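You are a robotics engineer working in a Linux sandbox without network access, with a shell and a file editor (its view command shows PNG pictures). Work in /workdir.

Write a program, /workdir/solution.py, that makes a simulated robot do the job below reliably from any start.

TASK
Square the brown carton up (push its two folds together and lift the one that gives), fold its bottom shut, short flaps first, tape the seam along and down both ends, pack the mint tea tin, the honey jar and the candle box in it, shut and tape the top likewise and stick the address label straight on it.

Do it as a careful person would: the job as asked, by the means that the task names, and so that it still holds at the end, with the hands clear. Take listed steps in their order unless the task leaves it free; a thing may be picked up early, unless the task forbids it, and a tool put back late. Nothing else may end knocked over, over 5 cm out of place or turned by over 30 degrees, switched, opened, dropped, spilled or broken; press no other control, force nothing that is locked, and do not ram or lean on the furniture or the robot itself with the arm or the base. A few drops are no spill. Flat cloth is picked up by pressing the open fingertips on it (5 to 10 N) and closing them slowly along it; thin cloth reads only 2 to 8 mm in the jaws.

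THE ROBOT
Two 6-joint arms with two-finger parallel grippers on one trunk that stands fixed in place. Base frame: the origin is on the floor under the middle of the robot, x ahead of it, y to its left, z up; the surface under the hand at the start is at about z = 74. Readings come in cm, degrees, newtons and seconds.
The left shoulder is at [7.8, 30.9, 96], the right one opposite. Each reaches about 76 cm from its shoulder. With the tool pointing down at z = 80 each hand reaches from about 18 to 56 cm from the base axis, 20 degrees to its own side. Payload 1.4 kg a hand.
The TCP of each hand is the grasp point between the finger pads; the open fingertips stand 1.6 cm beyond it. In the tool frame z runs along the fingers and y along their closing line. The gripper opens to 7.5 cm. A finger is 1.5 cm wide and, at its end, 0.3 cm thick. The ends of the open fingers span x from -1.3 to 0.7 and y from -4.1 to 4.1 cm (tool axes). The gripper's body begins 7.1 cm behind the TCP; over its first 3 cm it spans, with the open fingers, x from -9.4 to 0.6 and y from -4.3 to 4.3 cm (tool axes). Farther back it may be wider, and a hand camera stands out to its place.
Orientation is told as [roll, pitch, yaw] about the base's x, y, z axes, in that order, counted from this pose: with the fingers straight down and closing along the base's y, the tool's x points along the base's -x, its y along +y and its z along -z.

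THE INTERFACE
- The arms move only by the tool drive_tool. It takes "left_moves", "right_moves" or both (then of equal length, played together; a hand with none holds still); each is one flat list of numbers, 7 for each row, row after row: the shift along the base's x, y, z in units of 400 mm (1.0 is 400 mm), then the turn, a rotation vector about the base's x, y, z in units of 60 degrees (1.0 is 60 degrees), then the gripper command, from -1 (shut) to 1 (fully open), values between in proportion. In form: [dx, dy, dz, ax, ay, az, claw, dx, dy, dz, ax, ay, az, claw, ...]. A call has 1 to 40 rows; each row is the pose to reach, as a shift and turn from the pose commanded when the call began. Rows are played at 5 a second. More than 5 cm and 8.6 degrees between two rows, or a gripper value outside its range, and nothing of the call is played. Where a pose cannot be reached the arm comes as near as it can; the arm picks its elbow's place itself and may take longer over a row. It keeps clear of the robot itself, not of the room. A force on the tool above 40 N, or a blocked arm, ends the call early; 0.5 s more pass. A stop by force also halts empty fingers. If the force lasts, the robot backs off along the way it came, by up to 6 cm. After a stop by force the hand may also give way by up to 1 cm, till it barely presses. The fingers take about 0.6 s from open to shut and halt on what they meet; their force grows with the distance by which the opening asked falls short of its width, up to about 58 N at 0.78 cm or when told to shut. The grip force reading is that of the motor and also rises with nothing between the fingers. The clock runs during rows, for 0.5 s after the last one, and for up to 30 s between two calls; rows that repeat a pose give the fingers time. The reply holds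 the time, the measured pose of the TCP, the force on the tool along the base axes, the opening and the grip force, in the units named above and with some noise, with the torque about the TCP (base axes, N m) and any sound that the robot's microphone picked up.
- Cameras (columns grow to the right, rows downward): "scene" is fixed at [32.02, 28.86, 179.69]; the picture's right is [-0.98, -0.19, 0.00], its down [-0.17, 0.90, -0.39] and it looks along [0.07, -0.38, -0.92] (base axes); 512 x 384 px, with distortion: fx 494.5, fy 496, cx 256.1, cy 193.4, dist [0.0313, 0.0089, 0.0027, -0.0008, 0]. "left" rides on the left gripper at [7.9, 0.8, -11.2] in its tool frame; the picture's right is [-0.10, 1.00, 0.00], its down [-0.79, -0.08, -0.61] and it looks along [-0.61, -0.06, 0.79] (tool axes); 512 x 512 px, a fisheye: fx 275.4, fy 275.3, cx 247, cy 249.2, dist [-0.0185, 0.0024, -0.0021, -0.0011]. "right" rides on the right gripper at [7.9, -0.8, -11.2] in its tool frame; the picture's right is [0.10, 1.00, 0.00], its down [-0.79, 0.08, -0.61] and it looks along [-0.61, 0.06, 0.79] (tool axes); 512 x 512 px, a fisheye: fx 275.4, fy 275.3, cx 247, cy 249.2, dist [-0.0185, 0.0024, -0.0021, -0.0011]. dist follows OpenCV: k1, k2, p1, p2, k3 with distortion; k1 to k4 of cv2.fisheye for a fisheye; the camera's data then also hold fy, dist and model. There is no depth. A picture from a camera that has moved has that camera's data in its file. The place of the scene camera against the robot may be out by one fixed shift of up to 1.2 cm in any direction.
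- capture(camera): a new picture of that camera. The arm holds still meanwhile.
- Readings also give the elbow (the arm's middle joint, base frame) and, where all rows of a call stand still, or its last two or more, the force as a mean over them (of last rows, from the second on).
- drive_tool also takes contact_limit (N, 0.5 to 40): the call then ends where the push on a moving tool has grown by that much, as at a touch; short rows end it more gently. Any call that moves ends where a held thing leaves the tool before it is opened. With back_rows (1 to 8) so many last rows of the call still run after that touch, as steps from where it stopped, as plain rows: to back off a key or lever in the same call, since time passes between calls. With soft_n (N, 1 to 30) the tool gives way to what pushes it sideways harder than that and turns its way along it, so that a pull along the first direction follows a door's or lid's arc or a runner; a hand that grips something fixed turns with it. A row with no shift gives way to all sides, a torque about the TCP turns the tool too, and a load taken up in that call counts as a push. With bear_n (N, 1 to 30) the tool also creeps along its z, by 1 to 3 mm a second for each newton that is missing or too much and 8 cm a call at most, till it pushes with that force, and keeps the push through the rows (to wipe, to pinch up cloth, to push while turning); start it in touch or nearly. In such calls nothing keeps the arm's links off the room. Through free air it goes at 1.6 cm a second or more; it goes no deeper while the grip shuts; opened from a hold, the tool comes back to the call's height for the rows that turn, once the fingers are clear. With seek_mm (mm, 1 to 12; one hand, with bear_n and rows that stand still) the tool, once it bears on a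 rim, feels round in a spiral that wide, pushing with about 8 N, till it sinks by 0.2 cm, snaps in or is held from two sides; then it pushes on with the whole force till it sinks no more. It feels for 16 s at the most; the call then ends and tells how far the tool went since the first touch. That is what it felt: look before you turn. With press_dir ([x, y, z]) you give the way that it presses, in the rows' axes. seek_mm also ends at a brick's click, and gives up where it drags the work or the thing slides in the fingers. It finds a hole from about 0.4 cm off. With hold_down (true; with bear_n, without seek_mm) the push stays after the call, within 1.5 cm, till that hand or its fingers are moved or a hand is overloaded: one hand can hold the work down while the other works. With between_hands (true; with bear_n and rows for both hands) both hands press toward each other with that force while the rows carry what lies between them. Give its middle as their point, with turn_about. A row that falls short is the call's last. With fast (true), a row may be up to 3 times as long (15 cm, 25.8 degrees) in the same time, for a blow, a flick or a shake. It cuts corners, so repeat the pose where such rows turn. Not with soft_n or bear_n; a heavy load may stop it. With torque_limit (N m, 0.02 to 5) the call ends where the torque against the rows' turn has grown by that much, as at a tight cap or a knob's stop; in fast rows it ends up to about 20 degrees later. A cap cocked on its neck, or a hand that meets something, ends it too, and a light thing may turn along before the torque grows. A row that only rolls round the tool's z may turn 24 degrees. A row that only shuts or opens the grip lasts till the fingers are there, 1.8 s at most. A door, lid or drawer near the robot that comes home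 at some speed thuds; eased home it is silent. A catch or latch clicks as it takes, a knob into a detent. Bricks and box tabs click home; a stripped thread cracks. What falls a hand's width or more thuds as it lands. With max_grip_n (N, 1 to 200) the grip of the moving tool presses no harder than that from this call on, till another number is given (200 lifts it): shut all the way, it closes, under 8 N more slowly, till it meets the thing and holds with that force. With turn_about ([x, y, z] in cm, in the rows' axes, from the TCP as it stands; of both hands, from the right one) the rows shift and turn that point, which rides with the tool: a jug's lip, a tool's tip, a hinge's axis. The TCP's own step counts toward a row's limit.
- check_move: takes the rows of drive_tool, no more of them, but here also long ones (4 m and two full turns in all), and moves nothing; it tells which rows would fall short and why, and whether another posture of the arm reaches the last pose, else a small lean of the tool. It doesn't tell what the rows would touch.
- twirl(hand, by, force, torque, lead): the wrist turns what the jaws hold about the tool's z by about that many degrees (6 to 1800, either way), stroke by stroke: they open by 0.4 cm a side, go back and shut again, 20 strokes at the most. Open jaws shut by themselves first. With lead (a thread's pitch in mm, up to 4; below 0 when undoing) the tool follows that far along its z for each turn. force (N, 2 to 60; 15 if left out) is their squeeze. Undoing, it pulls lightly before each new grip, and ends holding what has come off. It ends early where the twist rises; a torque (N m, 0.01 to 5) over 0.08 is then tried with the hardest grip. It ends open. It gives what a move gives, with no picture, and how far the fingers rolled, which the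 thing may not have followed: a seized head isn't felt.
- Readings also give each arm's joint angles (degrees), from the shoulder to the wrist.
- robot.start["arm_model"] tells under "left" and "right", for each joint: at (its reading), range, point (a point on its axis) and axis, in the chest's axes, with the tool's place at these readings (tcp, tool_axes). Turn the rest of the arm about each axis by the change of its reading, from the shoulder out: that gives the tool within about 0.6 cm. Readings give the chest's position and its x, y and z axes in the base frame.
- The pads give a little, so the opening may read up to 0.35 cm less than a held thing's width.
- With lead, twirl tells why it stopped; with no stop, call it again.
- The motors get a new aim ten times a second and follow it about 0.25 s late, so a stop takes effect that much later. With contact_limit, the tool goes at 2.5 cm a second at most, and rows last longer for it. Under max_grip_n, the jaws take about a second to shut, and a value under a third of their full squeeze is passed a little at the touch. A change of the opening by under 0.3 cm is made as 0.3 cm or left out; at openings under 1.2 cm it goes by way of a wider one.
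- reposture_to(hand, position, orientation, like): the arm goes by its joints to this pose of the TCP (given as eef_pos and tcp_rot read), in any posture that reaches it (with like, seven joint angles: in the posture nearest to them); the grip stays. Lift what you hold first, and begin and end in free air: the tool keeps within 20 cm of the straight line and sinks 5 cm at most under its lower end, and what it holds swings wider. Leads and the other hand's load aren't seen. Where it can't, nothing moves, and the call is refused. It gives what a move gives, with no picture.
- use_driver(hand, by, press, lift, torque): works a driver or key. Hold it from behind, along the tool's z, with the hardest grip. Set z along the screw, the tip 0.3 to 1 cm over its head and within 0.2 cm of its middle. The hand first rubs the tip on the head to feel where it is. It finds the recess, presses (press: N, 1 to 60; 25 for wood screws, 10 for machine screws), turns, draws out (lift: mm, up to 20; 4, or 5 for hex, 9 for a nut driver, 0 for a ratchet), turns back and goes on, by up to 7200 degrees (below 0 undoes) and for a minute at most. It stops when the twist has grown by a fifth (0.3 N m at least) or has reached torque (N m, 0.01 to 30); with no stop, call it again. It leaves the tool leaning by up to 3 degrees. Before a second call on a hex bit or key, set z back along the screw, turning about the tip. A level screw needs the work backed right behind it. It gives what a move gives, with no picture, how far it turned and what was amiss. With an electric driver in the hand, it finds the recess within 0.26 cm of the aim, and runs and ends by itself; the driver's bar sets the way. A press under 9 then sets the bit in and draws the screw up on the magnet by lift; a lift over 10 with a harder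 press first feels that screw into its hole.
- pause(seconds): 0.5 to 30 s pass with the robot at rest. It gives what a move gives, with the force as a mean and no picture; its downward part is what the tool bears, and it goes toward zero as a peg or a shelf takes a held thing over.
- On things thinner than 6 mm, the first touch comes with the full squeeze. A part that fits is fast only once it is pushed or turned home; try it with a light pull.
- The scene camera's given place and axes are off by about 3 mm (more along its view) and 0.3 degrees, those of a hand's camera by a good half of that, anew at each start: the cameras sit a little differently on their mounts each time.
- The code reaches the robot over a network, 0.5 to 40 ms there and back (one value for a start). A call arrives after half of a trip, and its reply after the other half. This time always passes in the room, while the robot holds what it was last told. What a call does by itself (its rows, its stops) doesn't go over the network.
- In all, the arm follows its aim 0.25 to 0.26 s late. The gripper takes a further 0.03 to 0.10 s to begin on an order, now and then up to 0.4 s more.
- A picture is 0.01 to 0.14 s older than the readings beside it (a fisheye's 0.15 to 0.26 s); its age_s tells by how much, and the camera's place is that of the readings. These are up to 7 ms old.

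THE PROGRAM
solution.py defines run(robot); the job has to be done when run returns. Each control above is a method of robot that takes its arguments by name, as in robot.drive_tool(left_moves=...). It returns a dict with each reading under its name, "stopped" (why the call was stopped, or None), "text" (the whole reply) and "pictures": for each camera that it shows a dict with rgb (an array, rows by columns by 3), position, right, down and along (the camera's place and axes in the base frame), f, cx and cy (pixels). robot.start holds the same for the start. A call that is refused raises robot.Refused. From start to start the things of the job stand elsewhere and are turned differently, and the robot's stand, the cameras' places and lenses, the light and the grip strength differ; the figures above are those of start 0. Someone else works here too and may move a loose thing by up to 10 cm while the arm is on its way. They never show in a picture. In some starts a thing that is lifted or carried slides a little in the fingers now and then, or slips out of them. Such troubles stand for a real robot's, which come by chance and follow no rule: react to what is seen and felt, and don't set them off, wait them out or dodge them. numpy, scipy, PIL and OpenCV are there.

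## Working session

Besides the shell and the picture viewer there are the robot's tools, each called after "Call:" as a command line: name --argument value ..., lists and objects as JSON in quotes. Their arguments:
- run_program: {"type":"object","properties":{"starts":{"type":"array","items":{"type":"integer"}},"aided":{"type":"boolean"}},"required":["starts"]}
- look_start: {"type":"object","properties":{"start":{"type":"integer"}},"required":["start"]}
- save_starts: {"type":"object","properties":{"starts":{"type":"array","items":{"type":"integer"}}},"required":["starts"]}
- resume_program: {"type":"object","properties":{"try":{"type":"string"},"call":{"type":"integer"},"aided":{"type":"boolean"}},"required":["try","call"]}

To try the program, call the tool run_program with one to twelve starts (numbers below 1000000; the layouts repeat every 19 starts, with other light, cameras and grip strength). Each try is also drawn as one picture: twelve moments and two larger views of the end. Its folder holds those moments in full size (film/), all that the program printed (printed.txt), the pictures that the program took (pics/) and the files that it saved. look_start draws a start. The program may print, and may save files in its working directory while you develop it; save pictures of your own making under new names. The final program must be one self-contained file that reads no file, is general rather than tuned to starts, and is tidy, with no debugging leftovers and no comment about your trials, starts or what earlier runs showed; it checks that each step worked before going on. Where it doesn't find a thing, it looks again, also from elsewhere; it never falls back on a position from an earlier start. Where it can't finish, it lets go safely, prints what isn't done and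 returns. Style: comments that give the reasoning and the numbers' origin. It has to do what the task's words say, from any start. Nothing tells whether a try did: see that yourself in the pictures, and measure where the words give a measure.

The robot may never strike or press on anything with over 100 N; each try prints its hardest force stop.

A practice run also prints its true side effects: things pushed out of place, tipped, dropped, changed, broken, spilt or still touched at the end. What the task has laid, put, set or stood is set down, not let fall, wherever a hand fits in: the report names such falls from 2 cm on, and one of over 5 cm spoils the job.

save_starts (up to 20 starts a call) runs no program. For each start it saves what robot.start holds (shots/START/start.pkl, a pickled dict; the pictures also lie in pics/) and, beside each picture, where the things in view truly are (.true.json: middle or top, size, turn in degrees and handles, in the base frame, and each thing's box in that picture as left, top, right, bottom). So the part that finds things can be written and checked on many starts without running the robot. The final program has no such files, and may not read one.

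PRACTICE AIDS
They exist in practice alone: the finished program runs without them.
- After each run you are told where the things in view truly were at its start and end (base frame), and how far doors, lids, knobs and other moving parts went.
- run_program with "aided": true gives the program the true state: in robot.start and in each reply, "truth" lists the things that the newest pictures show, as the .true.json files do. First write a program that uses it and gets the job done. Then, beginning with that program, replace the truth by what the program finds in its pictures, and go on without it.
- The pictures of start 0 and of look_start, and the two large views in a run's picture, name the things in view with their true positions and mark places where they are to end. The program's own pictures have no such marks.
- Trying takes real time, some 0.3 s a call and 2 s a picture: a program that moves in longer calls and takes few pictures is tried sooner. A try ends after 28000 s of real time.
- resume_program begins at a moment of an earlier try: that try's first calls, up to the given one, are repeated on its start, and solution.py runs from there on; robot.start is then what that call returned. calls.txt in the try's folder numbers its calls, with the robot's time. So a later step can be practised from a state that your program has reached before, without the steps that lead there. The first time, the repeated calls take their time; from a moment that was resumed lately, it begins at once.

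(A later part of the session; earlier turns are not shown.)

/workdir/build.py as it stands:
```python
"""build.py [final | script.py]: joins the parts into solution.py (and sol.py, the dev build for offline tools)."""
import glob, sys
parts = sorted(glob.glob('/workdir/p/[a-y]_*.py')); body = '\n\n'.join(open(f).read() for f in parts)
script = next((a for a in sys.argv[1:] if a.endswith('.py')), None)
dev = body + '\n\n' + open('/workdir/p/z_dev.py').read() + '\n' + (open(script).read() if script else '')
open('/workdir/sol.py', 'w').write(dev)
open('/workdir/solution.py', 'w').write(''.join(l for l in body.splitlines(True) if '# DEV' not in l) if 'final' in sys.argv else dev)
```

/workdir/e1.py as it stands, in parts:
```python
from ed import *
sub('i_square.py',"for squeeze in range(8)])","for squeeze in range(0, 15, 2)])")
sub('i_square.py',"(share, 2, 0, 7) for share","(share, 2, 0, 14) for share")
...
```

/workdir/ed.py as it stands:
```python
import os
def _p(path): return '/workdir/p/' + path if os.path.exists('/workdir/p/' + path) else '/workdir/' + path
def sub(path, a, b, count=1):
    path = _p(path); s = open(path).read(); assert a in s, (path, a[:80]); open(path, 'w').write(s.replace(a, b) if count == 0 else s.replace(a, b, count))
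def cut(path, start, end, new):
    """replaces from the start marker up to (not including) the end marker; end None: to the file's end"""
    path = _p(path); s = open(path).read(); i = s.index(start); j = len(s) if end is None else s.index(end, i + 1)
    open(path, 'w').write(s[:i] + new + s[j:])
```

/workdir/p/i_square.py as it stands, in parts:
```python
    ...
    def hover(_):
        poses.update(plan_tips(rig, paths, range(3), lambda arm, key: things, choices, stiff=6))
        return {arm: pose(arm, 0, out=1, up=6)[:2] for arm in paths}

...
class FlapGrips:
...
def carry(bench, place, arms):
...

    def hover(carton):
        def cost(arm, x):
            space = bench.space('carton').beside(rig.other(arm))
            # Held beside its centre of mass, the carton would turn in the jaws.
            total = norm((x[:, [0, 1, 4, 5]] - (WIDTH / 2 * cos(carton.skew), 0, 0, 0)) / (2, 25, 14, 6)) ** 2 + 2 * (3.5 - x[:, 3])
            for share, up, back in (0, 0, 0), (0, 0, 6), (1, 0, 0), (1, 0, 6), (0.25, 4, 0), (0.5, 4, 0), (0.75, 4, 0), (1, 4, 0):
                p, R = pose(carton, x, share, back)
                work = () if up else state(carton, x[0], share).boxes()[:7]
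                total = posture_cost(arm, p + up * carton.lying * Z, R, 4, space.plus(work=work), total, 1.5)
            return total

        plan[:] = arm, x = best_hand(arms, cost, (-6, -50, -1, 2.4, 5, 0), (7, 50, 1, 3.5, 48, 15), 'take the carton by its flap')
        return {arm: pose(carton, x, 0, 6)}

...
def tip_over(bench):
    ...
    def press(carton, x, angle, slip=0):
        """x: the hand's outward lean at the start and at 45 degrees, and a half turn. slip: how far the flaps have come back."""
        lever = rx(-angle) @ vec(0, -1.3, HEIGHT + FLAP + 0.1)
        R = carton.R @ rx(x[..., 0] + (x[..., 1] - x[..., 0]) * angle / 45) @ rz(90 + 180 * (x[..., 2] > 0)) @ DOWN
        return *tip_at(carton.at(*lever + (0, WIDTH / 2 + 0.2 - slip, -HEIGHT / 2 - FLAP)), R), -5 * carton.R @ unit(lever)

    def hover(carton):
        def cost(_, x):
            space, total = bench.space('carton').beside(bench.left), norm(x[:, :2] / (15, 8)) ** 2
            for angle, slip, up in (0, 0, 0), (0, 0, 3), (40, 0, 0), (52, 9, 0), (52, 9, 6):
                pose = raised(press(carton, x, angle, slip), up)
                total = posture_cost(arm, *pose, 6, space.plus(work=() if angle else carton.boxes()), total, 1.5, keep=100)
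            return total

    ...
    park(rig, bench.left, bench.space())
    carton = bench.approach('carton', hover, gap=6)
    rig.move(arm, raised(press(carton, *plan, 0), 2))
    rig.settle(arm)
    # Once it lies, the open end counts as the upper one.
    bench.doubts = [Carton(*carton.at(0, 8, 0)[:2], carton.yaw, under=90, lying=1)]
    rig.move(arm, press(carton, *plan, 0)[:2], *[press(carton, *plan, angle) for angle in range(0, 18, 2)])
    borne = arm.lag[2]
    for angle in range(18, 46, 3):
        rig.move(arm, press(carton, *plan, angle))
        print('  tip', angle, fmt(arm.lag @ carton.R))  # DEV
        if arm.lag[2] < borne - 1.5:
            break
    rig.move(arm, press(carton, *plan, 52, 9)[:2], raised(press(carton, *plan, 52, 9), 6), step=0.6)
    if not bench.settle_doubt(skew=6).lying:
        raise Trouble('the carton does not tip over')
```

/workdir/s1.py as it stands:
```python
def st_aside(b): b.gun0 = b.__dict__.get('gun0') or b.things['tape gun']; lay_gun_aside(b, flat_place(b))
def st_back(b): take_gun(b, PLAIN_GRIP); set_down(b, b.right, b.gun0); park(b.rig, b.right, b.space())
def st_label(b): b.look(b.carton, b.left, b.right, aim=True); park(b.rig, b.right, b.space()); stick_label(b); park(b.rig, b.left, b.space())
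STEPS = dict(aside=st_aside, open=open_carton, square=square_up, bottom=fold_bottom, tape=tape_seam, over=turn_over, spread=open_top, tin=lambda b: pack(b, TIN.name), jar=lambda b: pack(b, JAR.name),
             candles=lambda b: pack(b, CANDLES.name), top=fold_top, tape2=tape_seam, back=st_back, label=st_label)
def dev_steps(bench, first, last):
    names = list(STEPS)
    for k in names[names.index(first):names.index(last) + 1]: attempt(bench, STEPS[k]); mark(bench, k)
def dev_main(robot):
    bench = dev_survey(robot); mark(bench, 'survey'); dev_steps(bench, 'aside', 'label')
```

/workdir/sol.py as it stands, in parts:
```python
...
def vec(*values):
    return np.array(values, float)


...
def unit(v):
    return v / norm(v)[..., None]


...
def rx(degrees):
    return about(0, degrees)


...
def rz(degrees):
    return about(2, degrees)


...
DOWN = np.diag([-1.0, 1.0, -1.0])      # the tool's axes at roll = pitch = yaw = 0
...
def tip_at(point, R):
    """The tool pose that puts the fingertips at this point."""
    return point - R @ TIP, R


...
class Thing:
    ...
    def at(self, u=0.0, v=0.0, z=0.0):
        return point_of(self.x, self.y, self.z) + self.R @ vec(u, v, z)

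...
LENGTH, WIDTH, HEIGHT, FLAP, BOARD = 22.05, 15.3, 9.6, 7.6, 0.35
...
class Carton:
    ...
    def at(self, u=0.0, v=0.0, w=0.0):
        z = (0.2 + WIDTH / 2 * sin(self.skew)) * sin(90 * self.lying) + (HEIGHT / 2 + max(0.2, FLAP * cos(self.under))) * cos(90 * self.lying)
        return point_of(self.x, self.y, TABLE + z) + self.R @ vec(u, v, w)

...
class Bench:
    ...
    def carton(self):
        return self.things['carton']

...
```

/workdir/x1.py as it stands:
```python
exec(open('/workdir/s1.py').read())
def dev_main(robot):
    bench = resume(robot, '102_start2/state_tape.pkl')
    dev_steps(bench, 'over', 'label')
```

Call:
resume_program --try "102_start2" --call 750 --aided true

```text
start 2: the program ran to its end; ended at 752 s after 20 calls; force stops 0; side effects: none; picture: runs/107_start2/film.png
truly, at the start (base frame, cm): brown carton middle [33.2, -12.8, 74.2], turned -94.0 degrees; mint tea tin middle [28.1, 5.7, 78.0], turned 95.0 degrees; brown carton inside top [29.0, -12.5, 81.8], turned -94.0 degrees; honey jar middle [27.5, 13.1, 77.8], turned 95.0 degrees; candle box middle [26.8, 20.5, 77.1], turned -175.0 degrees; address label middle [42.4, 10.8, 81.5], turned -73.0 degrees; brown carton left wall middle [33.5, -9.3, 74.8], turned to 2.0 degrees (shut 90.0, open 0.0); gift tray middle [27.5, 13.1, 74.7], turned 95.0 degrees; brown carton left bottom flap middle [25.3, -8.7, 74.8], turned to 0.0 degrees (shut 90.0, open 0.0); brown carton front bottom flap middle [24.6, -12.2, 74.2], turned to 0.0 degrees (shut 90.0, open 0.0); label feeder middle [44.9, 11.6, 77.7], turned -73.0 degrees; brown carton left top flap middle [41.7, -9.9, 74.8], turned to 0.0 degrees (shut 90.0, open 0.0); brown carton front top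 flap middle [41.8, -13.4, 74.2], turned to 0.0 degrees (shut 90.0, open 0.0); brown carton back wall middle [32.1, -27.8, 75.1], turned to 178.0 degrees (shut 90.0, open 0.0); brown carton back bottom flap middle [23.5, -27.1, 75.1], turned to 0.0 degrees (shut 90.0, open 0.0); brown carton back top flap middle [40.7, -28.4, 75.1], turned to 0.0 degrees (shut 90.0, open 0.0)
truly, at the end (base frame, cm): brown carton middle [36.0, -25.4, 86.4], turned -53.0 degrees; mint tea tin middle [28.1, 5.7, 78.0], turned 95.0 degrees; brown carton inside top [42.1, -20.8, 90.6], turned -53.0 degrees; honey jar middle [27.5, 13.1, 77.8], turned 95.0 degrees; candle box middle [26.8, 20.5, 77.1], turned -175.0 degrees; address label middle [42.4, 10.8, 81.5], turned -73.0 degrees; brown carton front bottom flap middle [39.1, -23.1, 91.2], turned to 90.4 degrees (shut 90.0, open 0.0); brown carton right bottom flap middle [46.8, -26.9, 90.4], turned to 96.3 degrees (shut 90.0, open 0.0); brown carton right wall middle [49.0, -30.0, 86.4], turned to 88.0 degrees (shut 90.0, open 0.0); red tape gun middle [31.7, -60.7, 76.9], turned 32.0 degrees; brown carton front top flap middle [36.0, -25.4, 77.8], turned to 0.6 degrees (shut 90.0, open 0.0); brown carton back bottom flap middle [45.5, -18.9, 91.2], turned to 90.1 degrees (shut 90.0, open 0.0); brown carton left bottom flap middle [37.8, -15.2, 90.4], turned to 95.8 degrees (shut 90.0, open 0.0); brown carton right top flap middle [48.9, -30.0, 78.1], turned to 0.9 degrees (shut 90.0, open 0.0); brown carton left wall middle [35.6, -12.1, 86.4], turned to 88.0 degrees (shut 90.0, open 0.0); brown carton back wall middle [48.6, -16.6, 86.4], turned to 92.0 degrees (shut 90.0, open 0.0)
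truly, parts that move: brown carton left wall turns from 90 (shut) to 0 (open) degrees: 2 at the start, 2 to 88 on the way, 88 at the end; brown carton left bottom flap turns from 90 (shut) to 0 (open) degrees: 0 at the start, 0 to 95.8 on the way, 95.8 at the end; brown carton front bottom flap turns from 90 (shut) to 0 (open) degrees: 0 at the start, 0 to 90.4 on the way, 90.4 at the end; brown carton left top flap turns from 90 (shut) to 0 (open) degrees: 0 at the start, -1.2 to 0 on the way, -1.2 at the end; brown carton front top flap turns from 90 (shut) to 0 (open) degrees: 0 at the start, 0 to 0.6 on the way, 0.6 at the end; brown carton back wall turns from 90 (shut) to 0 (open) degrees: 178 at the start, 92 to 178 on the way, 92 at the end; brown carton back bottom flap turns from 90 (shut) to 0 (open) degrees: 0 at the start, 0 to 90.1 on the way, 90.1 at the end; brown carton back top flap turns from 90 (shut) to 0 (open) degrees: 0 at the start, 0 to 0 on the way, 0 at the end
EXC
wall 17 cpu 2
```

```bash
cd /workdir && cut -c1-220 runs/107_start2/out.txt | head -60
```

```text
RESUME /workdir/runs/102_start2/state_tape.pkl 0.048284271247460146
[752] l 27.8 45.8 103.8 e 0.2 -0.0 -0.0 F 3 2 3 | rb=96 lb=96 th=88 36.0 -25.4 86.4 y-53 t90
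      m 18 c 6.0      m 11 c 9.0      m -21 c 1.8      m 25 c 3.5      m 10 c 6.6  hand tip the carton over right [ 8.1 10.3 -0.6] 1001
  !! RETRY no hand can tip the carton over ['turn_over', 'tip_over', 'approach', 'hover', 'best_hand']
[754] l 27.8 45.8 103.8 e 0.2 -0.0 -0.0 F 2 1 2 | rb=96 lb=96 th=88 36.0 -25.4 86.4 y-53 t90
[756] r 27.9 -44.7 103.3 e 0.1 -0.1 0.2 F 0 -0 -3 | rb=96 lb=96 th=88 36.0 -25.4 86.4 y-53 t90
[758] l 27.8 45.8 103.8 e 0.2 -0.0 -0.0 F 2 2 4 | rb=96 lb=96 th=88 36.0 -25.4 86.4 y-53 t90
      m 18 c 6.1      m 11 c 9.0      m -21 c 1.8      m 25 c 3.5      m 11 c 6.6  hand tip the carton over right [ 8.5 10.6 -0.3] 1001
  !! RETRY no hand can tip the carton over ['turn_over', 'tip_over', 'approach', 'hover', 'best_hand']
[760] l 27.8 45.8 103.8 e 0.2 -0.0 -0.0 F 4 1 3 | rb=96 lb=96 th=88 36.0 -25.4 86.4 y-53 t90
[762] r 27.9 -44.7 103.3 e 0.1 -0.1 0.2 F -0 1 -3 | rb=96 lb=96 th=88 36.0 -25.4 86.4 y-53 t90
[764] l 27.8 45.8 103.8 e 0.2 -0.0 -0.0 F 3 1 3 | rb=96 lb=96 th=88 36.0 -25.4 86.4 y-53 t90
      m 17 c 6.0      m 10 c 9.0      m -21 c 1.8      m 25 c 3.5      m 10 c 6.6  hand tip the carton over right [ 7.8 10.3 -1. ] 1001
  !! RETRY no hand can tip the carton over ['turn_over', 'tip_over', 'approach', 'hover', 'best_hand']
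[766] l 27.8 45.8 103.8 e 0.2 -0.0 -0.0 F 3 1 4 | rb=96 lb=96 th=88 36.0 -25.4 86.4 y-53 t90
[768] r 27.9 -44.7 103.3 e 0.1 -0.1 0.2 F -0 -0 -1 | rb=96 lb=96 th=88 36.0 -25.4 86.4 y-53 t90
[770] l 27.8 45.8 103.8 e 0.2 -0.0 -0.0 F 2 1 3 | rb=96 lb=96 th=88 36.0 -25.4 86.4 y-53 t90
      m 18 c 6.0      m 11 c 9.0      m -21 c 1.8      m 25 c 3.5      m 10 c 6.6  hand tip the carton over right [ 8.1 10.3 -0.7] 1001
  !! RETRY no hand can tip the carton over ['turn_over', 'tip_over', 'approach', 'hover', 'best_hand']
Traceback (most recent call last):
  File "solution.py", line 2511, in run
    try: dev_main(Spy(robot))
         ~~~~~~~~^^^^^^^^^^^^
  File "solution.py", line 2544, in dev_main
    dev_steps(bench, 'over', 'label')
    ~~~~~~~~~^^^^^^^^^^^^^^^^^^^^^^^^
  File "<string>", line 8, in dev_steps
  File "solution.py", line 2432, in attempt
    raise last
  File "solution.py", line 2428, in attempt
    return step(bench)
  File "solution.py", line 2403, in turn_over
    tip_over(bench)
    ~~~~~~~~^^^^^^^
  File "solution.py", line 1825, in tip_over
    carton = bench.approach('carton', hover, gap=6)
  File "solution.py", line 1312, in approach
    planned = poses(thing)
  File "solution.py", line 1821, in hover
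    plan[:] = best_hand([arm], cost, (-10, -10, -1), (30, 30, 1), 'tip the carton over')[1:]
              ~~~~~~~~~^^^^^^^^^^^^^^^^^^^^^^^^^^^^^^^^^^^^^^^^^^^^^^^^^^^^^^^^^^^^^^^^^
  File "solution.py", line 1739, in best_hand
    raise Trouble(f'no hand can {what}')
<run_path>.Trouble: no hand can tip the carton over
```

```bash
cd /workdir && python3 - <<'E'
from ed import *
cut('i_square.py','''        """x: the hand's outward lean at the start and at 45''','''    def hover(carton):
        def cost(_, x):''','''        """x: the hand's outward lean at the start and 11 cm farther out, and a half turn. slip: how far the flaps have come back."""
        lever = rx(-angle) @ vec(0, -1.3, HEIGHT + FLAP + 0.1)
        R = carton.R @ rx(x[..., 0] + (x[..., 1] - x[..., 0]) * (lever[1] + 1.3 - slip) / 11) @ rz(90 + 180 * (x[..., 2] > 0)) @ DOWN
        return *tip_at(carton.at(*lever + (0, WIDTH / 2 + 0.2 - slip, -HEIGHT / 2 - FLAP)), R), -5 * carton.R @ unit(lever)

''')
sub('i_square.py','for angle, slip, up in (0, 0, 0), (0, 0, 3), (40, 0, 0), (52, 9, 0), (52, 9, 6):','for angle, slip, up in (42, 0, 0), (0, 0, 0), (0, 0, 3), (52, 9, 0), (52, 9, 6):')
sub('i_square.py','(-10, -10, -1), (30, 30, 1)','(-10, -10, -1), (30, 45, 1)')
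sub('i_square.py','range(18, 46, 3)','range(18, 43, 3)')
E
python3 build.py x1.py
```

```text
(no output)
```

Call:
resume_program --try "102_start2" --call 750 --aided true

```text
start 2: the program ran to its end; ended at 958 s after 187 calls; force stops 0; side effects: parcel front top is still touched; picture: runs/108_start2/film.png
truly, at the start (base frame, cm): brown carton middle [33.2, -12.8, 74.2], turned -94.0 degrees; mint tea tin middle [28.1, 5.7, 78.0], turned 95.0 degrees; brown carton inside top [29.0, -12.5, 81.8], turned -94.0 degrees; honey jar middle [27.5, 13.1, 77.8], turned 95.0 degrees; candle box middle [26.8, 20.5, 77.1], turned -175.0 degrees; address label middle [42.4, 10.8, 81.5], turned -73.0 degrees; brown carton left wall middle [33.5, -9.3, 74.8], turned to 2.0 degrees (shut 90.0, open 0.0); gift tray middle [27.5, 13.1, 74.7], turned 95.0 degrees; brown carton left bottom flap middle [25.3, -8.7, 74.8], turned to 0.0 degrees (shut 90.0, open 0.0); brown carton front bottom flap middle [24.6, -12.2, 74.2], turned to 0.0 degrees (shut 90.0, open 0.0); label feeder middle [44.9, 11.6, 77.7], turned -73.0 degrees; brown carton left top flap middle [41.7, -9.9, 74.8], turned to 0.0 degrees (shut 90.0, open 0.0); brown carton front top flap middle [41.8, -13.4, 74.2], turned to 0.0 degrees (shut 90.0, open 0.0); brown carton back wall middle [32.1, -27.8, 75.1], turned to 178.0 degrees (shut 90.0, open 0.0); brown carton back bottom flap middle [23.5, -27.1, 75.1], turned to 0.0 degrees (shut 90.0, open 0.0); brown carton back top flap middle [40.7, -28.4, 75.1], turned to 0.0 degrees (shut 90.0, open 0.0)
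truly, at the end (base frame, cm): brown carton middle [43.3, -9.9, 79.0], turned -43.0 degrees; mint tea tin middle [28.1, 5.7, 78.0], turned 95.0 degrees; brown carton inside top [38.1, -15.5, 74.8], turned -43.0 degrees; honey jar middle [27.5, 13.1, 77.8], turned 95.0 degrees; candle box middle [26.8, 20.5, 77.1], turned -175.0 degrees; address label middle [42.4, 10.8, 81.5], turned -73.0 degrees; brown carton front top flap middle [43.4, -9.7, 87.6], turned to -2.4 degrees (shut 90.0, open 0.0); brown carton back top flap middle [34.6, -20.0, 87.1], turned to 31.5 degrees (shut 90.0, open 0.0); brown carton back wall middle [33.3, -21.5, 79.0], turned to 92.1 degrees (shut 90.0, open 0.0); brown carton left top flap middle [30.0, -8.0, 87.2], turned to -1.2 degrees (shut 90.0, open 0.0); brown carton front bottom flap middle [40.7, -12.7, 74.2], turned to 90.3 degrees (shut 90.0, open 0.0); brown carton back bottom flap middle [35.9, -18.7, 74.2], turned to 90.0 degrees (shut 90.0, open 0.0); brown carton left wall middle [30.1, -8.1, 79.0], turned to 87.9 degrees (shut 90.0, open 0.0); brown carton right top flap middle [46.6, -23.3, 87.2], turned to -1.5 degrees (shut 90.0, open 0.0); brown carton left bottom flap middle [33.0, -10.6, 74.7], turned to 92.3 degrees (shut 90.0, open 0.0); brown carton right wall middle [46.5, -23.3, 79.0], turned to 87.9 degrees (shut 90.0, open 0.0)
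truly, parts that move: brown carton left wall turns from 90 (shut) to 0 (open) degrees: 2 at the start, 2 to 88 on the way, 87.9 at the end; brown carton left bottom flap turns from 90 (shut) to 0 (open) degrees: 0 at the start, 0 to 95.8 on the way, 92.3 at the end; brown carton front bottom flap turns from 90 (shut) to 0 (open) degrees: 0 at the start, 0 to 90.4 on the way, 90.3 at the end; brown carton left top flap turns from 90 (shut) to 0 (open) degrees: 0 at the start, -1.2 to 0 on the way, -1.2 at the end; brown carton front top flap turns from 90 (shut) to 0 (open) degrees: 0 at the start, -19.9 to 3.1 on the way, -2.4 at the end; brown carton back wall turns from 90 (shut) to 0 (open) degrees: 178 at the start, 92 to 178 on the way, 92.1 at the end; brown carton back bottom flap turns from 90 (shut) to 0 (open) degrees: 0 at the start, 0 to 90.1 on the way, 90 at the end; brown carton back top flap turns from 90 (shut) to 0 (open) degrees: 0 at the start, 0 to 61.4 on the way, 31.5 at the end
EXC
wall 257 cpu 22
```

```bash
cd /workdir && sed 's/      m [-0-9]* c [-0-9.]*//g; s/rb=9. lb=9. th=88//' runs/108_start2/out.txt | cut -c1-170 | head -120
```

```text
RESUME /workdir/runs/102_start2/state_tape.pkl 0.048284271247460146
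[752] l 27.8 45.8 103.8 e 0.2 -0.0 -0.0 F 3 2 3 |  36.0 -25.4 86.4 y-53 t90
  hand tip the carton over right [ 8.3 20.2 -0.8] 7
[754] r 39.8 -20.1 96.2 e -0.0 0.2 -0.1 F -6 -1 -2 | lb=96 rb=96 Bt=5 th=88 36.0 -25.4 86.4 y-53 t90
[756] r 47.3 -17.0 94.3 e -0.0 -0.1 0.0 F -8 -1 -2 | lb=96 rb=96 Bt=5 th=88 36.0 -25.4 86.4 y-53 t90
  LOOK carton 42.2 -20.6 -53.2 skew 88 moved 0.1 0.3 -0.1 score 0.36 err 0.2 0.5 0.0 -0.2
[760] r 47.5 -16.7 93.3 e -0.2 -0.1 -0.0 F 0 -1 1 | lb=96 rb=96 Bt=5 th=88 36.0 -25.4 86.4 y-53 t90
[762] r 47.5 -16.7 93.3 e -0.2 0.1 -0.5 F -2 -1 0 | lb=96 rb=96 Bt=5 th=88 36.0 -25.4 86.4 y-53 t90
[764] r 47.4 -16.7 93.3 e -0.2 0.1 -0.5 F -6 -2 -1 | lb=96 rb=96 Bt=5 th=88 36.0 -25.4 86.4 y-53 t90
[766] r 47.4 -16.7 93.3 e 0.1 0.2 -0.1 F -4 -2 -1 | lb=96 rb=96 Bt=5 th=88 36.0 -25.4 86.4 y-53 t90
[768] r 51.3 -13.8 91.0 e -0.0 -0.0 0.0 F -7 -2 0 | lb=96 rb=96 Bt=5 th=88 38.6 -23.4 89.6 y-54 t104
[770] r 51.8 -13.4 90.9 e -0.2 -0.2 0.1 F -8 -3 1 | lb=96 rb=96 Bt=5 th=88 38.9 -23.2 89.8 y-54 t105
  tip 18 -0.0 -0.3 0.1
[772] r 52.5 -12.9 90.6 e -0.2 -0.1 0.1 F -4 -2 3 | lb=96 rb=96 Bt=5 th=88 39.6 -22.6 90.4 y-54 t108
  tip 21 -0.0 -0.2 0.1
[774] r 53.2 -12.4 90.3 e -0.3 -0.2 0.2 F -7 -1 2 | lb=96 rb=96 Bt=5 th=88 40.2 -22.2 90.9 y-54 t111
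  tip 24 -0.0 -0.4 0.2
[776] r 53.9 -11.9 90.0 e -0.3 -0.2 0.1 F -8 -2 2 | lb=96 rb=96 Bt=5 th=88 41.0 -21.6 91.4 y-54 t114
  tip 27 -0.0 -0.3 0.1
[778] r 54.5 -11.4 89.6 e -0.2 -0.2 0.1 F -7 -3 -0 | lb=96 rb=96 Bt=5 th=88 41.8 -21.0 91.9 y-54 t118
  tip 30 0.0 -0.2 0.1
[780] r 55.2 -10.9 89.2 e -0.2 -0.2 0.1 F -7 -2 2 | rb=96 lb=96 Bt=5 th=88 41.7 -21.1 91.8 y-54 t117
  tip 33 0.1 -0.3 0.1
[782] r 55.8 -10.4 88.8 e -1.5 -0.9 -1.5 F -9 -3 -3 | rb=96 lb=95 Bt=5 th=88 33.4 -27.0 86.4 y-54 t90
  tip 36 -0.2 -1.7 -1.5
[784] r 51.6 -13.6 91.7 e 0.7 -0.1 0.8 F -7 -2 -2 | rb=96 lb=95 Bt=5 th=88 33.4 -27.0 86.4 y-54 t90
[786] l 48.9 -0.3 98.4 e -0.1 -0.2 0.1 F -8 2 -2 | rb=96 lb=95 Bt=5 th=88 33.4 -27.0 86.4 y-54 t90
[789] r 43.4 -20.4 102.4 e -0.2 -0.0 0.0 F 4 1 2 | rb=96 lb=95 Bt=5 th=88 33.4 -27.0 86.4 y-54 t90
  LOOK carton 39.5 -22.4 -53.7 skew 88 moved -9.1 -6.6 -0.5 score 0.37 (0.37) err 0.1 0.4 0.0 0.3
  !! RETRY the carton does not tip over ['turn_over', 'tip_over']
[793] l 27.8 45.8 103.8 e 0.1 0.1 0.2 F 2 0 3 | rb=96 lb=95 Bt=5 ft=2 th=88 33.4 -27.0 86.4 y-54 t90
[795] r 27.9 -44.7 103.3 e -0.3 0.1 -0.3 F 2 -2 2 | rb=96 lb=95 ft=2 th=88 33.4 -27.0 86.4 y-54 t90
[797] l 27.8 45.8 103.8 e 0.0 0.1 0.2 F 3 1 2 | rb=96 lb=95 ft=2 th=88 33.4 -27.0 86.4 y-54 t90
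  hand tip the carton over right [ 5.3 14.4 -0.1] 3
[799] r 44.8 -18.5 94.3 e -0.1 0.2 -0.2 F -5 -1 -2 | lb=95 rb=96 Bt=5 ft=2 th=88 33.4 -27.0 86.4 y-54 t90
  LOOK carton 39.9 -22.5 -54.5 skew 88 moved 0.3 -0.1 -0.8 score 0.38 err 0.4 0.3 0.0 -0.5
[803] r 45.2 -18.7 93.3 e -0.1 0.0 -0.1 F -1 0 2 | lb=95 rb=96 Bt=5 ft=2 th=88 33.4 -27.0 86.4 y-54 t90
[805] r 49.1 -15.9 91.0 e -0.6 -0.0 0.0 F -6 -1 4 | lb=95 rb=96 Bt=7 th=88 36.5 -24.8 89.6 y-54 t104
[807] r 49.6 -15.5 90.9 e -0.5 0.1 0.0 F -6 -1 4 | lb=95 rb=96 Bt=8 th=88 37.0 -24.4 90.0 y-54 t107
  tip 18 -0.4 -0.4 0.0
[809] r 50.3 -15.0 90.6 e -0.2 0.3 -0.0 F -5 -1 4 | lb=95 rb=96 Bt=8 th=88 38.0 -23.7 90.8 y-54 t111
  tip 21 -0.3 0.0 -0.0
[811] r 51.0 -14.5 90.3 e -0.0 0.3 -0.1 F -6 -1 4 | lb=95 rb=96 Bt=8 th=88 38.9 -23.0 91.3 y-54 t115
  tip 24 -0.3 0.2 -0.1
[813] r 51.7 -14.0 90.0 e -0.1 0.4 -0.1 F -5 -1 2 | lb=95 rb=96 Bt=8 th=88 39.6 -22.5 91.7 y-54 t118
  tip 27 -0.3 0.2 -0.1
[815] r 52.4 -13.5 89.6 e -0.5 0.2 -0.7 F -4 -1 1 | lb=95 rb=96 Bt=7 th=88 40.1 -22.0 92.5 y-54 t125
  tip 30 -0.4 -0.3 -0.7
[817] r 53.0 -13.1 89.2 e -1.8 -0.5 -1.9 F -6 -2 -1 | rb=95 lb=94 Bt=5 th=88 42.5 -15.1 89.5 y-47 t180
  tip 33 -0.6 -1.7 -1.9
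[819] r 49.4 -15.7 91.7 e 0.1 -0.1 -0.0 F -7 -2 -2 |  41.5 -16.2 89.5 y-53 t180
[821] l 46.9 -2.6 98.8 e -0.1 -0.1 -0.3 F -6 2 -1 |  41.5 -16.2 89.5 y-53 t180
[824] r 41.9 -21.4 102.0 e -0.4 0.0 -0.0 F 4 2 2 | lb=94 rb=95 th=88 41.5 -16.2 89.5 y-53 t180
  LOOK carton 41.3 -16.0 -52.7 skew 91 moved -5.0 1.8 1.8 score 0.54 (0.31) err -0.1 0.4 -0.0 0.3
  place carton 36.8 -13.7 -55.2 cost 0.2
[828] l 27.8 45.8 103.8 e 0.1 -0.1 0.4 F 3 0 2 | lb=94 Bt=5 th=88 41.5 -16.2 89.5 y-53 t180
[830] r 27.9 -44.7 103.3 e 0.1 -0.2 0.0 F 2 -1 2 | Bt=5 th=88 41.5 -16.2 89.5 y-53 t180
  hand take the carton by its flap right [ 0.  -5.7  0.6  3.5 26.8  3. ] 15 5
[832] r 30.9 -24.0 90.6 e 0.0 -0.0 0.1 F 1 -3 -0 | lb=94 Bt=5 th=88 41.5 -16.2 89.5 y-53 t180
  LOOK carton 41.5 -16.3 -54.4 skew 91 moved 0.1 -0.3 -1.7 score 0.49 err 0.0 0.1 -0.0 -1.4
[836] r 35.4 -20.7 88.8 e -0.3 -0.0 -0.1 F -2 -0 1 | lb=94 rb=95 Bt=5 th=88 41.5 -16.2 89.5 y-53 t180
[838] r 35.4 -20.7 88.8 e 1.0 0.1 1.8 F -1 1 2 gap 0.3 | lb=94 rb=95 ft=-20 Bt=5 th=88 42.0 -15.9 89.6 y-52 t179
[840] r 43.0 -9.4 90.3 e 0.3 0.2 -0.6 F -7 -3 -3 gap 0.27 | lb=93 rb=94 ft=-7 Bt=5 th=88 44.2 -8.6 82.2 y-55 t101
[842] r 43.0 -9.4 90.3 e -0.0 -0.1 -0.4 F 0 -1 -1 gap 0.27 | lb=93 rb=94 ft=-7 Bt=5 th=88 43.7 -8.9 82.2 y-55 t100
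[844] r 43.0 -9.4 90.3 e -0.2 -0.1 -0.4 F 0 -0 -2 gap 0.27 | lb=93 rb=94 ft=-7 Bt=5 th=88 43.5 -9.0 82.2 y-56 t100
[846] r 43.0 -9.4 90.3 e -0.1 -0.2 -0.4 F 4 1 -1 gap 0.27 | lb=93 rb=94 ft=-7 Bt=5 th=88 43.5 -8.9 82.2 y-56 t100
[848] r 43.0 -9.4 86.3 e 0.0 -0.1 0.6 F 2 2 4 gap 0.3 | lb=93 rb=93 ft=3 Bt=5 th=88 43.0 -9.4 79.3 y-56 t90
[850] r 43.0 -9.4 86.3 e -0.2 -0.2 0.2 F 2 1 1 | lb=93 rb=93 ft=-2 Bt=5 th=88 43.0 -9.6 79.0 y-57 t90
[852] r 42.7 -9.6 92.3 e 0.2 -0.1 1.1 F -0 0 -2 | lb=93 rb=93 ft=-2 Bt=5 th=88 43.0 -9.6 79.0 y-57 t90
[854] l 40.2 -0.0 96.7 e -0.5 -0.2 -0.2 F -7 3 -1 | lb=93 rb=93 ft=-2 Bt=5 th=88 43.0 -9.6 79.0 y-57 t90
[857] r 36.9 -27.7 95.3 e -0.2 -0.1 0.0 F 2 -3 0 | rb=93 lb=93 ft=-2 Bt=5 th=88 43.0 -9.6 79.0 y-57 t90
  LOOK carton 36.4 -13.9 -56.4 skew 93 moved -0.4 -0.2 -1.2 score 0.43 (0.29) err 0.0 0.2 0.0 0.6
MARK over call 859 cpu 11 clock None
  hand pair left [ 1.1 35.6  0.4  3.5  0. ] 3
  hand pair right [-2.8 41.  -0.7  3.4  5.8] 10
  hand pair left [ 1.8 34.8  0.2  3.5  0. ] 3
  hand pair right [-2.6 41.2 -0.3  3.5  3.7] 10
[861] l 42.2 -8.8 92.8 e -0.2 0.4 -0.6 F -2 2 1 | lb=93 ft=-2 Bt=5 th=88 43.0 -9.6 79.0 y-57 t90
[863] r 28.3 -15.7 92.5 e 0.1 -0.1 0.3 F 1 -1 0 | lb=93 ft=-2 Bt=5 th=88 43.0 -9.6 79.0 y-57 t90
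  LOOK carton 36.4 -14.0 -56.6 skew 93 moved -0.1 -0.1 -0.1 score 0.46 err -0.0 0.1 0.0 0.4
[868] l 42.2 -8.9 86.8 e -0.2 0.4 -0.3 F 1 1 3 | r 28.4 -15.7 86.5 e 2.7 1.6 2.6 F 4 2 12 | lb=93 ft=-2 Bt=42 th=88 43.0 -9.6 79.0 y-57 t90
  !! RETRY a finger met the edge of the carton's flap ['open_top', 'spread_flaps', '__init__', 'take_flaps']
[870] l 41.2 -7.5 90.3 e 0.2 -0.0 0.2 F 1 0 -3 | lb=93 Bt=50 ft=-2 rt=-2 th=88 41.8 -9.7 79.0 y-54 t90
[872] r 30.3 -17.2 91.0 e 0.2 -0.2 -0.0 F -0 -0 -3 | lb=92 Bt=23 ft=-2 th=88 42.2 -10.1 79.0 y-50 t90
[874] l 40.4 -6.5 94.1 e 0.3 -0.2 0.2 F -0 0 -2 | lb=92 rb=93 Bt=23 ft=-2 th=88 42.2 -10.2 79.0 y-51 t90
[876] r 30.4 -18.4 94.9 e 0.2 -0.2 -0.1 F 0 1 -2 | lb=92 Bt=23 ft=-2 th=88 42.2 -10.2 79.0 y-51 t90
[878] l 27.8 45.8 103.8 e 0.1 -0.0 -0.1 F 3 1 2 | lb=92 rb=93 Bt=23 ft=-2 th=88 42.2 -10.2 79.0 y-51 t90
[880] r 27.9 -44.7 103.3 e 0.0 -0.1 0.3 F -1 1 -2 | rb=93 Bt=23 ft=-2 th=88 42.2 -10.2 79.0 y-51 t90
  hand pair left [ 1.1 36.7  0.6  3.5  3.1] 4
  hand pair right [-2.7 41.3 -1.   3.5  3.9] 10
  hand pair left [ 1.6 35.3  0.9  3.5  1.3] 3
  hand pair right [-2.7 41.  -0.6  3.5  3.5] 9
[882] l 42.3 -9.1 92.8 e -0.3 -0.1 -0.5 F -5 5 -2 | lb=92 rb=93 ft=-2 Bt=23 th=88 42.2 -10.2 79.0 y-51 t90
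[884] r 28.2 -15.7 92.5 e -0.0 -0.0 -0.3 F -1 -1 1 | lb=92 ft=-2 Bt=23 th=88 42.2 -10.2 79.0 y-51 t90
  LOOK carton 36.1 -15.0 -50.7 skew 93 moved -0.3 -1.0 5.8 score 0.43 err -0.1 0.3 0.0 0.3
[889] l 41.5 -9.6 86.8 e -0.4 0.2 -0.2 F -0 -1 2 | r 28.2 -17.4 86.5 e 1.3 1.0 1.1 F 2 1 7 | lb=92 ft=-2 Bt=61 th=88 41.8 -10.6 79.0 y-51 t90
  !! RETRY a finger met the edge of the carton's flap ['open_top', 'spread_flaps', '__init__', 'take_flaps']
[891] l 40.6 -8.2 90.4 e 0.1 -0.2 0.1 F -1 0 -3 | lb=92 Bt=61 ft=-2 th=88 41.8 -10.6 79.0 y-51 t90
[893] r 30.0 -18.2 91.1 e 0.3 -0.0 -0.2 F 0 1 -3 | lb=92 ft=-2 Bt=32 th=88 43.1 -10.4 79.0 y-47 t90
[895] l 39.9 -7.7 94.3 e 0.1 -0.2 0.2 F -1 0 -3 | lb=92 rb=93 Bt=32 ft=-2 th=88 43.1 -10.4 79.0 y-47 t90
[897] r 30.3 -19.3 94.9 e 0.2 -0.1 -0.1 F 0 0 -2 | lb=92 Bt=32 ft=-2 th=88 43.1 -10.4 79.0 y-47 t90
[899] l 27.8 45.8 103.8 e -0.0 -0.0 -0.0 F 3 1 2 | lb=92 rb=93 Bt=32 ft=-2 th=88 43.1 -10.4 79.0 y-47 t90
[901] r 27.9 -44.7 103.3 e -0.1 -0.1 0.2 F -0 1 -3 | rb=93 Bt=32 ft=-2 th=88 43.1 -10.4 79.0 y-47 t90
  hand pair left [ 1.1 30.3  0.2  3.5  0.7] 2
  hand pair right [-3.  37.7 -0.6  3.5  0.7] 6
  hand pair left [ 1.  30.2  1.   3.5  1.7] 2
  hand pair right [-2.9 35.6 -0.3  3.5  3.5] 6
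[903] l 41.8 -9.9 92.7 e -0.1 0.1 -0.2 F -6 6 -2 | lb=92 ft=-2 Bt=32 th=88 43.1 -10.4 79.0 y-47 t90
[905] r 28.0 -17.5 92.4 e -0.3 0.2 0.1 F -2 0 2 | lb=92 ft=-2 Bt=32 th=88 43.1 -10.4 79.0 y-47 t90
  LOOK carton 37.3 -15.5 -47.4 skew 94 moved 1.2 -0.5 3.3 score 0.41 err -0.1 0.3 0.0 -0.4
[910] l 42.5 -10.0 86.7 e -0.3 0.1 -0.2 F 0 -0 2 | r 29.6 -18.4 86.4 e 0.5 0.7 0.5 F -0 0 5 | lb=92 ft=-2 Bt=55 th=88 43.0 -10.4 79.0 y-47 t90
[912] l 42.5 -10.0 86.7 e -0.2 0.1 -0.5 F 1 -1 1 gap 0.27 | r 29.6 -18.4 86.4 e 0.2 0.5 0.1 F -1 -0 4 | lb=92 Bt=43 th=88 42.9 -10.5 79.0 y-47 t90
  !! RETRY the fingers missed the carton's flap ['open_top', 'spread_flaps', '__init__', 'take_flaps']
[914] l 42.5 -10.0 86.7 e -0.2 0.1 -0.5 F 0 -1 2 | lb=92 ft=-2 Bt=43 th=88 42.9 -10.5 79.0 y-47 t90
[916] l 41.5 -9.1 90.0 e 0.3 -0.3 0.4 F -0 0 -4 | lb=92 rb=93 Bt=43 ft=-2 th=88 42.9 -10.5 79.0 y-47 t90
[918] r 32.3 -17.3 89.7 e 0.1 -0.0 -0.3 F -4 -1 0 | lb=92 Bt=32 ft=-2 th=88 43.5 -9.6 79.0 y-43 t90
[920] l 41.2 -8.4 94.2 e 0.3 -0.2 0.2 F 1 0 -2 | lb=92 Bt=32 ft=-2 th=88 43.5 -9.6 79.0 y-43 t90
[922] r 33.4 -18.1 93.1 e 0.3 0.0 -0.1 F -3 1 -1 | lb=92 Bt=32 ft=-2 th=88 43.5 -9.6 79.0 y-43 t90
[924] l 27.8 45.8 103.8 e -0.3 0.2 -0.1 F 4 1 2 | lb=92 rb=93 Bt=32 ft=-2 th=88 43.5 -9.6 79.0 y-43 t90
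[926] r 27.9 -44.7 103.3 e 0.3 0.1 0.2 F 2 -0 3 | rb=93 Bt=32 ft=-2 th=88 43.5 -9.6 79.0 y-43 t90
```

View /workdir/runs/108_start2/film.png

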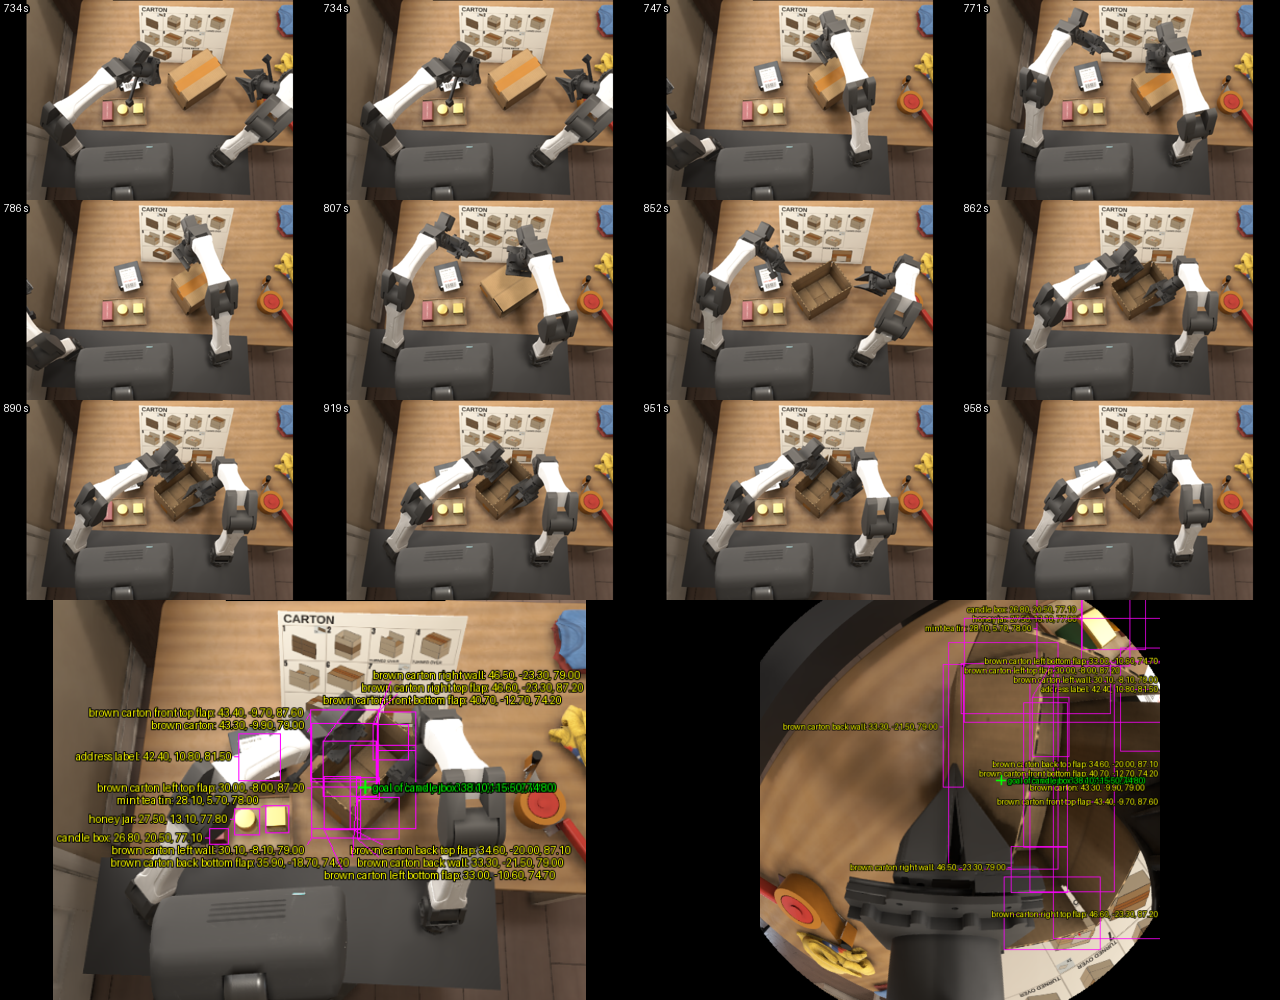

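```bash
cd /workdir && cat p/j_flaps.py && sed -n '/^def edge_score/,$p' p/f_see.py
```

```text
# ---------------------------------------------------------------- the flaps

def rest_angle(held):
    """Where a flap comes to rest after it has been held at this angle for some seconds, as measured."""
    return 0.62 * held - 3.5 * np.sign(held)


def push_flaps(bench, jobs, push, holding=None, avoid=None):
    """Pushes flaps round their hinges with the fingertips, which stay there. Returns their ways back.

    jobs: {arm: (flap, angle, offset along its hinge)}. holding: the force with which the other hand presses the carton down,
    or 0 if it grips it. avoid: {arm: more boxes to keep clear of at the end}.
    """
    rig, carton, radius = bench.rig, bench.carton, FLAP - 1.7
    way = {arm: np.sign(to - getattr(carton, name)) for arm, (name, to, _) in jobs.items()}

    def angle(arm, share):
        name, to, _ = jobs[arm]
        return np.interp(share, (0, 1), (getattr(carton, name) - 18 * way[arm], to))

    def moved(arm, share):
        return max(0, (angle(arm, share) - getattr(carton, jobs[arm][0])) * way[arm])

    def state(share):
        return replace(carton, **{name: getattr(carton, name) + moved(arm, share) * way[arm] for arm, (name, _, _) in jobs.items()})

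    def point(arm, share):
        name, _, offset = jobs[arm]
        hinge, out, fold = carton.flap(name, angle(arm, share))
        return hinge + out * radius - fold * 0.4 * way[arm] + unit(carton.wall(name)[1]) * offset

    def force(arm, share):
        return carton.flap(jobs[arm][0], angle(arm, share))[2] * way[arm] * push * min(1, moved(arm, share) / (15 if jobs[arm][0] in SHORT else 45))

    def space_at(arm, share):
        return bench.space('carton').plus(work=state(share).boxes() + (avoid or {}).get(arm, []) * (share == 1))

    span = max(abs(angle(arm, 1) - angle(arm, 0)) for arm in jobs)
    keys = np.linspace(0, 1, 2 + int(span / 40)).tolist()
    poses = plan_tips(rig, {arm: lambda share, arm=arm: point(arm, share) for arm in jobs}, keys, space_at)
    bring(rig, {arm: backed(poses[arm](0), 2.5) for arm in jobs}, bench.space(), 0)
    for arm in jobs:
        rig.settle(arm)
    # A finger that falls behind slides toward the hinge and shoves the carton away, so they go in short steps.
    shares = np.linspace(0, 1, int(span / 2.2))
    paths = {arm: [(*poses[arm](share), force(arm, share)) for share in shares] for arm in jobs}
    if holding is not None:
        paths[rig.other(arm)] = [(*rig.other(arm).goal, -force(arm, share) * (1, 1, 0) - holding * Z) for share in shares]
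    rig.follow(paths, steer=list(jobs if holding else paths))
    bench.note(state(1))
    ways_back = {}
    for arm, (name, to, _) in jobs.items():
        free = np.interp(rest_angle(to) * way[arm] - 15, (angle(arm, 0) * way[arm], to * way[arm]), (0, 1))
        ways_back[arm] = [poses[arm](share) for share in np.linspace(1, free, 8)]
    return ways_back


def let_flaps_go(bench, ways_back, names):
    """Waits until the creases have set, and takes the fingers back as the flaps spring after them."""
    bench.rig.robot.pause(seconds=8)
    for arm in ways_back:
        arm.trim = np.zeros(6)
    bench.rig.follow(ways_back)
    bench.note(replace(bench.carton, **{name: rest_angle(getattr(bench.carton, name)) for name in names}))
    for arm in ways_back:
        back_off(bench.rig, arm, bench.space(), 3)


def inspect(bench, names, *arms):
    """Looks at the carton and measures the angles of these flaps."""
    carton = bench.look(bench.carton, *arms, aim=True, skew=3)
    angles = {name: flap_angle(bench.views, carton, name, -75, 125) for name in names}
    print('  FLAPS', *[f'{k} {a:.0f} ({s:.2f})' for k, (a, s) in angles.items()], '| true', flaps_text())  # DEV
    return bench.note(replace(carton, **{name: angle for name, (angle, score) in angles.items() if score > 0.25}))


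def bend_until(bench, names, angle, push, done):
    """Bends opposite flaps until done(angles) says that they stand right. Both at once, so that the light carton stays put."""
    arms = bench.rig.arms if names == SHORT else bench.rig.arms[::-1]
    for tries_left in (3, 2, 1, 0):
        if done(vec(*[getattr(bench.carton, name) for name in names])).all():
            return
        if not tries_left:
            raise Trouble(f'the {" and ".join(names)} flaps do not stay as they are bent')
        let_flaps_go(bench, push_flaps(bench, {arm: (name, angle, 0) for arm, name in zip(arms, names)}, push), names)
        inspect(bench, names, *arms)


def spread_flaps(bench):
    """Bends the flaps outward, to make room for the hand."""
    if max(bench.carton.near, bench.carton.far) > -18:
        grips = FlapGrips(bench, LONG, dict(near=-60, far=-60), dict(near=-35, far=-35))
        grips.go(dict(near=-60, far=-60), hold=3, steer=bench.rig.arms)
        grips.let_go()
        inspect(bench, SHORT + LONG, *bench.rig.arms)
    bend_until(bench, LONG, -60, 5, lambda angles: angles < -18)
    bend_until(bench, SHORT, -60, 3, lambda angles: angles < -18)


def fold_short_top_flaps(bench):
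    """The goods keep the left flap from being bent far enough to stay, so the left hand holds it. Returns a function that lets go."""
    rig, left, right = bench.rig, bench.left, bench.right
    covering = [replace(bench.carton, near=angle).boxes()[6] for angle in (50, 70, 90)]
    back = push_flaps(bench, {left: ('left', 100, 3), right: ('right', 156, 2)}, 3.5, avoid={left: covering})
    rig.move(left, (*left.goal, -6 * Z))
    let_flaps_go(bench, {right: back[right]}, ['right'])
    if inspect(bench, ['right'], right).right < 87:
        let_flaps_go(bench, push_flaps(bench, {right: ('right', 162, 2)}, 3.5, holding=6), ['right'])
        if inspect(bench, ['right'], right).right < 85:
            raise Trouble('the right flap does not stay down')

    def let_go():
        left.trim = np.zeros(6)
        rig.move(left, backed(left.goal, 5))
        bench.note(replace(bench.carton, left=90))

    return let_go


def fold_shut(bench, fold_short_flaps):
    """Folds all four flaps. The long ones spring back halfway, and are pressed down as they are taped.

    fold_short_flaps(bench) leaves the left hand holding the carton, and returns a function that lets go.
    """
    rig, carton = bench.rig, inspect(bench, SHORT + LONG, *bench.rig.arms) if bench.failures else bench.carton
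    if min(carton.near, carton.far) > 35:
        return
    first, second = jobs = [(bench.right, ('near', 89, 3)), (bench.left, ('far', 89, -3))]
    let_go = holding = None
    if max(carton.near, carton.far) < 25:
        if min(carton.left, carton.right) < 87:
            bend_until(bench, LONG, -35, 4, lambda angles: angles < -3)
        let_go, holding = fold_short_flaps(bench), 6 if carton.under else 0
    elif carton.far > carton.near:
        second, first = jobs
    # The hand that has shut one long flap holds the carton down by it while the other is shut.
    back = push_flaps(bench, dict([first]), 5, holding)
    rig.move(first[0], (*first[0].goal, -12 * Z))
    if let_go:
        let_go()
    back.update(push_flaps(bench, dict([second]), 5, holding=12))
    let_flaps_go(bench, back, LONG)
    carton = inspect(bench, LONG, *rig.arms)
    if min(carton.near, carton.far) <= 35:
        raise Trouble('the long flaps do not stay as they are bent')
def edge_score(views, model, boxes, blur, samples):
    """A function that tells for an array of models how well the edges are found that are in sight as this one stands.

    A score of 0.5 means that most of them are.
    """
    seen = np.array([view.sees(model.edges()[0], boxes + model.boxes()) > 0.9 for view in views])
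    pick = np.random.default_rng(0).permutation(np.flatnonzero(seen.any(0)))[:samples]
    seen = seen[:, pick]

    def score(models):
        points, directions = np.broadcast_arrays(*models.edges(pick))
        found = [view.edge_match(points[:, own], directions[:, own], blur).sum(1) for view, own in zip(views, seen) if own.any()]
        return sum(found, np.zeros(len(points))) / max(seen.sum(), 12)

    return score


def vary(model, reach, score, tries):
    """The model with the fields named in reach changed, by no more than that, so that its score is highest."""
    now, span = vec(*[getattr(model, name) for name in reach]), vec(*reach.values())
    best, least = search(lambda x: -score(replace(model, **dict(zip(reach, x.T)))), now - span, now + span, tries, 3)
    return replace(model, **dict(zip(reach, best))), -least


def locate(views, model, far, turn, others=(), **more):
    """Finds a thing within far cm and turn degrees of where the model has it; more: other fields to fit, and by how much.

    Returns the fitted model and its score.
    """
    boxes, guesses = boxes_of(others), [model]
    radius = norm((model.edges()[0] - model.at())[:, :2]).max()
    if far > 2:
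        steps, turns = np.arange(-far, far, 1.3), np.linspace(-turn, turn, 1 + 2 * round(turn * radius / 90))
        places = grid(model.x + steps, model.y + steps, model.yaw + turns)
        by_edges, scores = edge_score(views, model, boxes, 5, 50), []
        for part in np.array_split(places, 1 + len(places) // 3000):
            models = replace(model, x=part[:, 0], y=part[:, 1], yaw=part[:, 2])
            # A thing does not stand in another one: the tin's lid is as golden as the jar's.
            scores.append((colour_score(views, models) if model.spots else by_edges(models)) - (box_distance(models.at(0, 0, 4), boxes) < 1))
        scores, guesses = np.concatenate(scores), []
        # Creases and print look much like edges, so the best few places all get a closer look.
        for _ in range(2 if model.spots else 5):
            x, y, yaw = places[scores.argmax()]
            guesses.append(replace(model, x=x, y=y, yaw=yaw))
            scores[norm(places[:, :2] - (x, y)) < 3] = -9
    reach, fits = dict(x=2, y=2, yaw=min(turn, 200 / radius), **more), []
    for guess in guesses:
        points = guess.edges()[0]
        near = sorted(views, key=lambda view: -view.sees(points, boxes).mean() / norm(view.camera.p - guess.at()))[:6]
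        by_edges = edge_score(near, guess, boxes, 3.5, 70)
        guess = vary(guess, reach, lambda models: by_edges(models) + colour_score(near, models) / 2, 700)[0]
        guess, score = vary(guess, {name: span * 0.3 for name, span in reach.items()}, edge_score(near, guess, boxes, 2, 120), 150)
        fits.append((score + colour_score(near, replace(guess, x=vec(guess.x))), guess, near))
    _, model, near = max(fits, key=lambda fit: fit[0])
    return vary(model, {name: span * 0.12 for name, span in reach.items()}, edge_score(near, model, boxes, 1, 400), 100)


def flap_angle(views, carton, name, low, high):
    """The angle in this range at which the pictures show the flap's edges best, and its score."""
    panel = 4 + (SHORT + LONG).index(name)
    angles = np.arange(low, high + 1, 1.5)
    points, directions = replace(carton, **{name: angles}).edges(CARTON_MARKS[:, 0] == panel)
    boxes = [solid for i, solid in enumerate(carton.boxes()) if i != panel]
    found = seen = 0
    for view in views:
        weights = view.sees(points.reshape(-1, 3), boxes).reshape(len(angles), -1)
        found, seen = found + (view.edge_match(points, directions, 1.5) * weights).sum(1), seen + weights.sum(1)
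    score = found / np.maximum(seen, 0.5 * len(views) * points.shape[1])
    # Where the pictures show little, the angle that was expected is the likelier one.
    best = (score + 0.12 * np.exp(-((angles - getattr(carton, name)) / 15) ** 2)).argmax()
    return angles[best], score[best]
```

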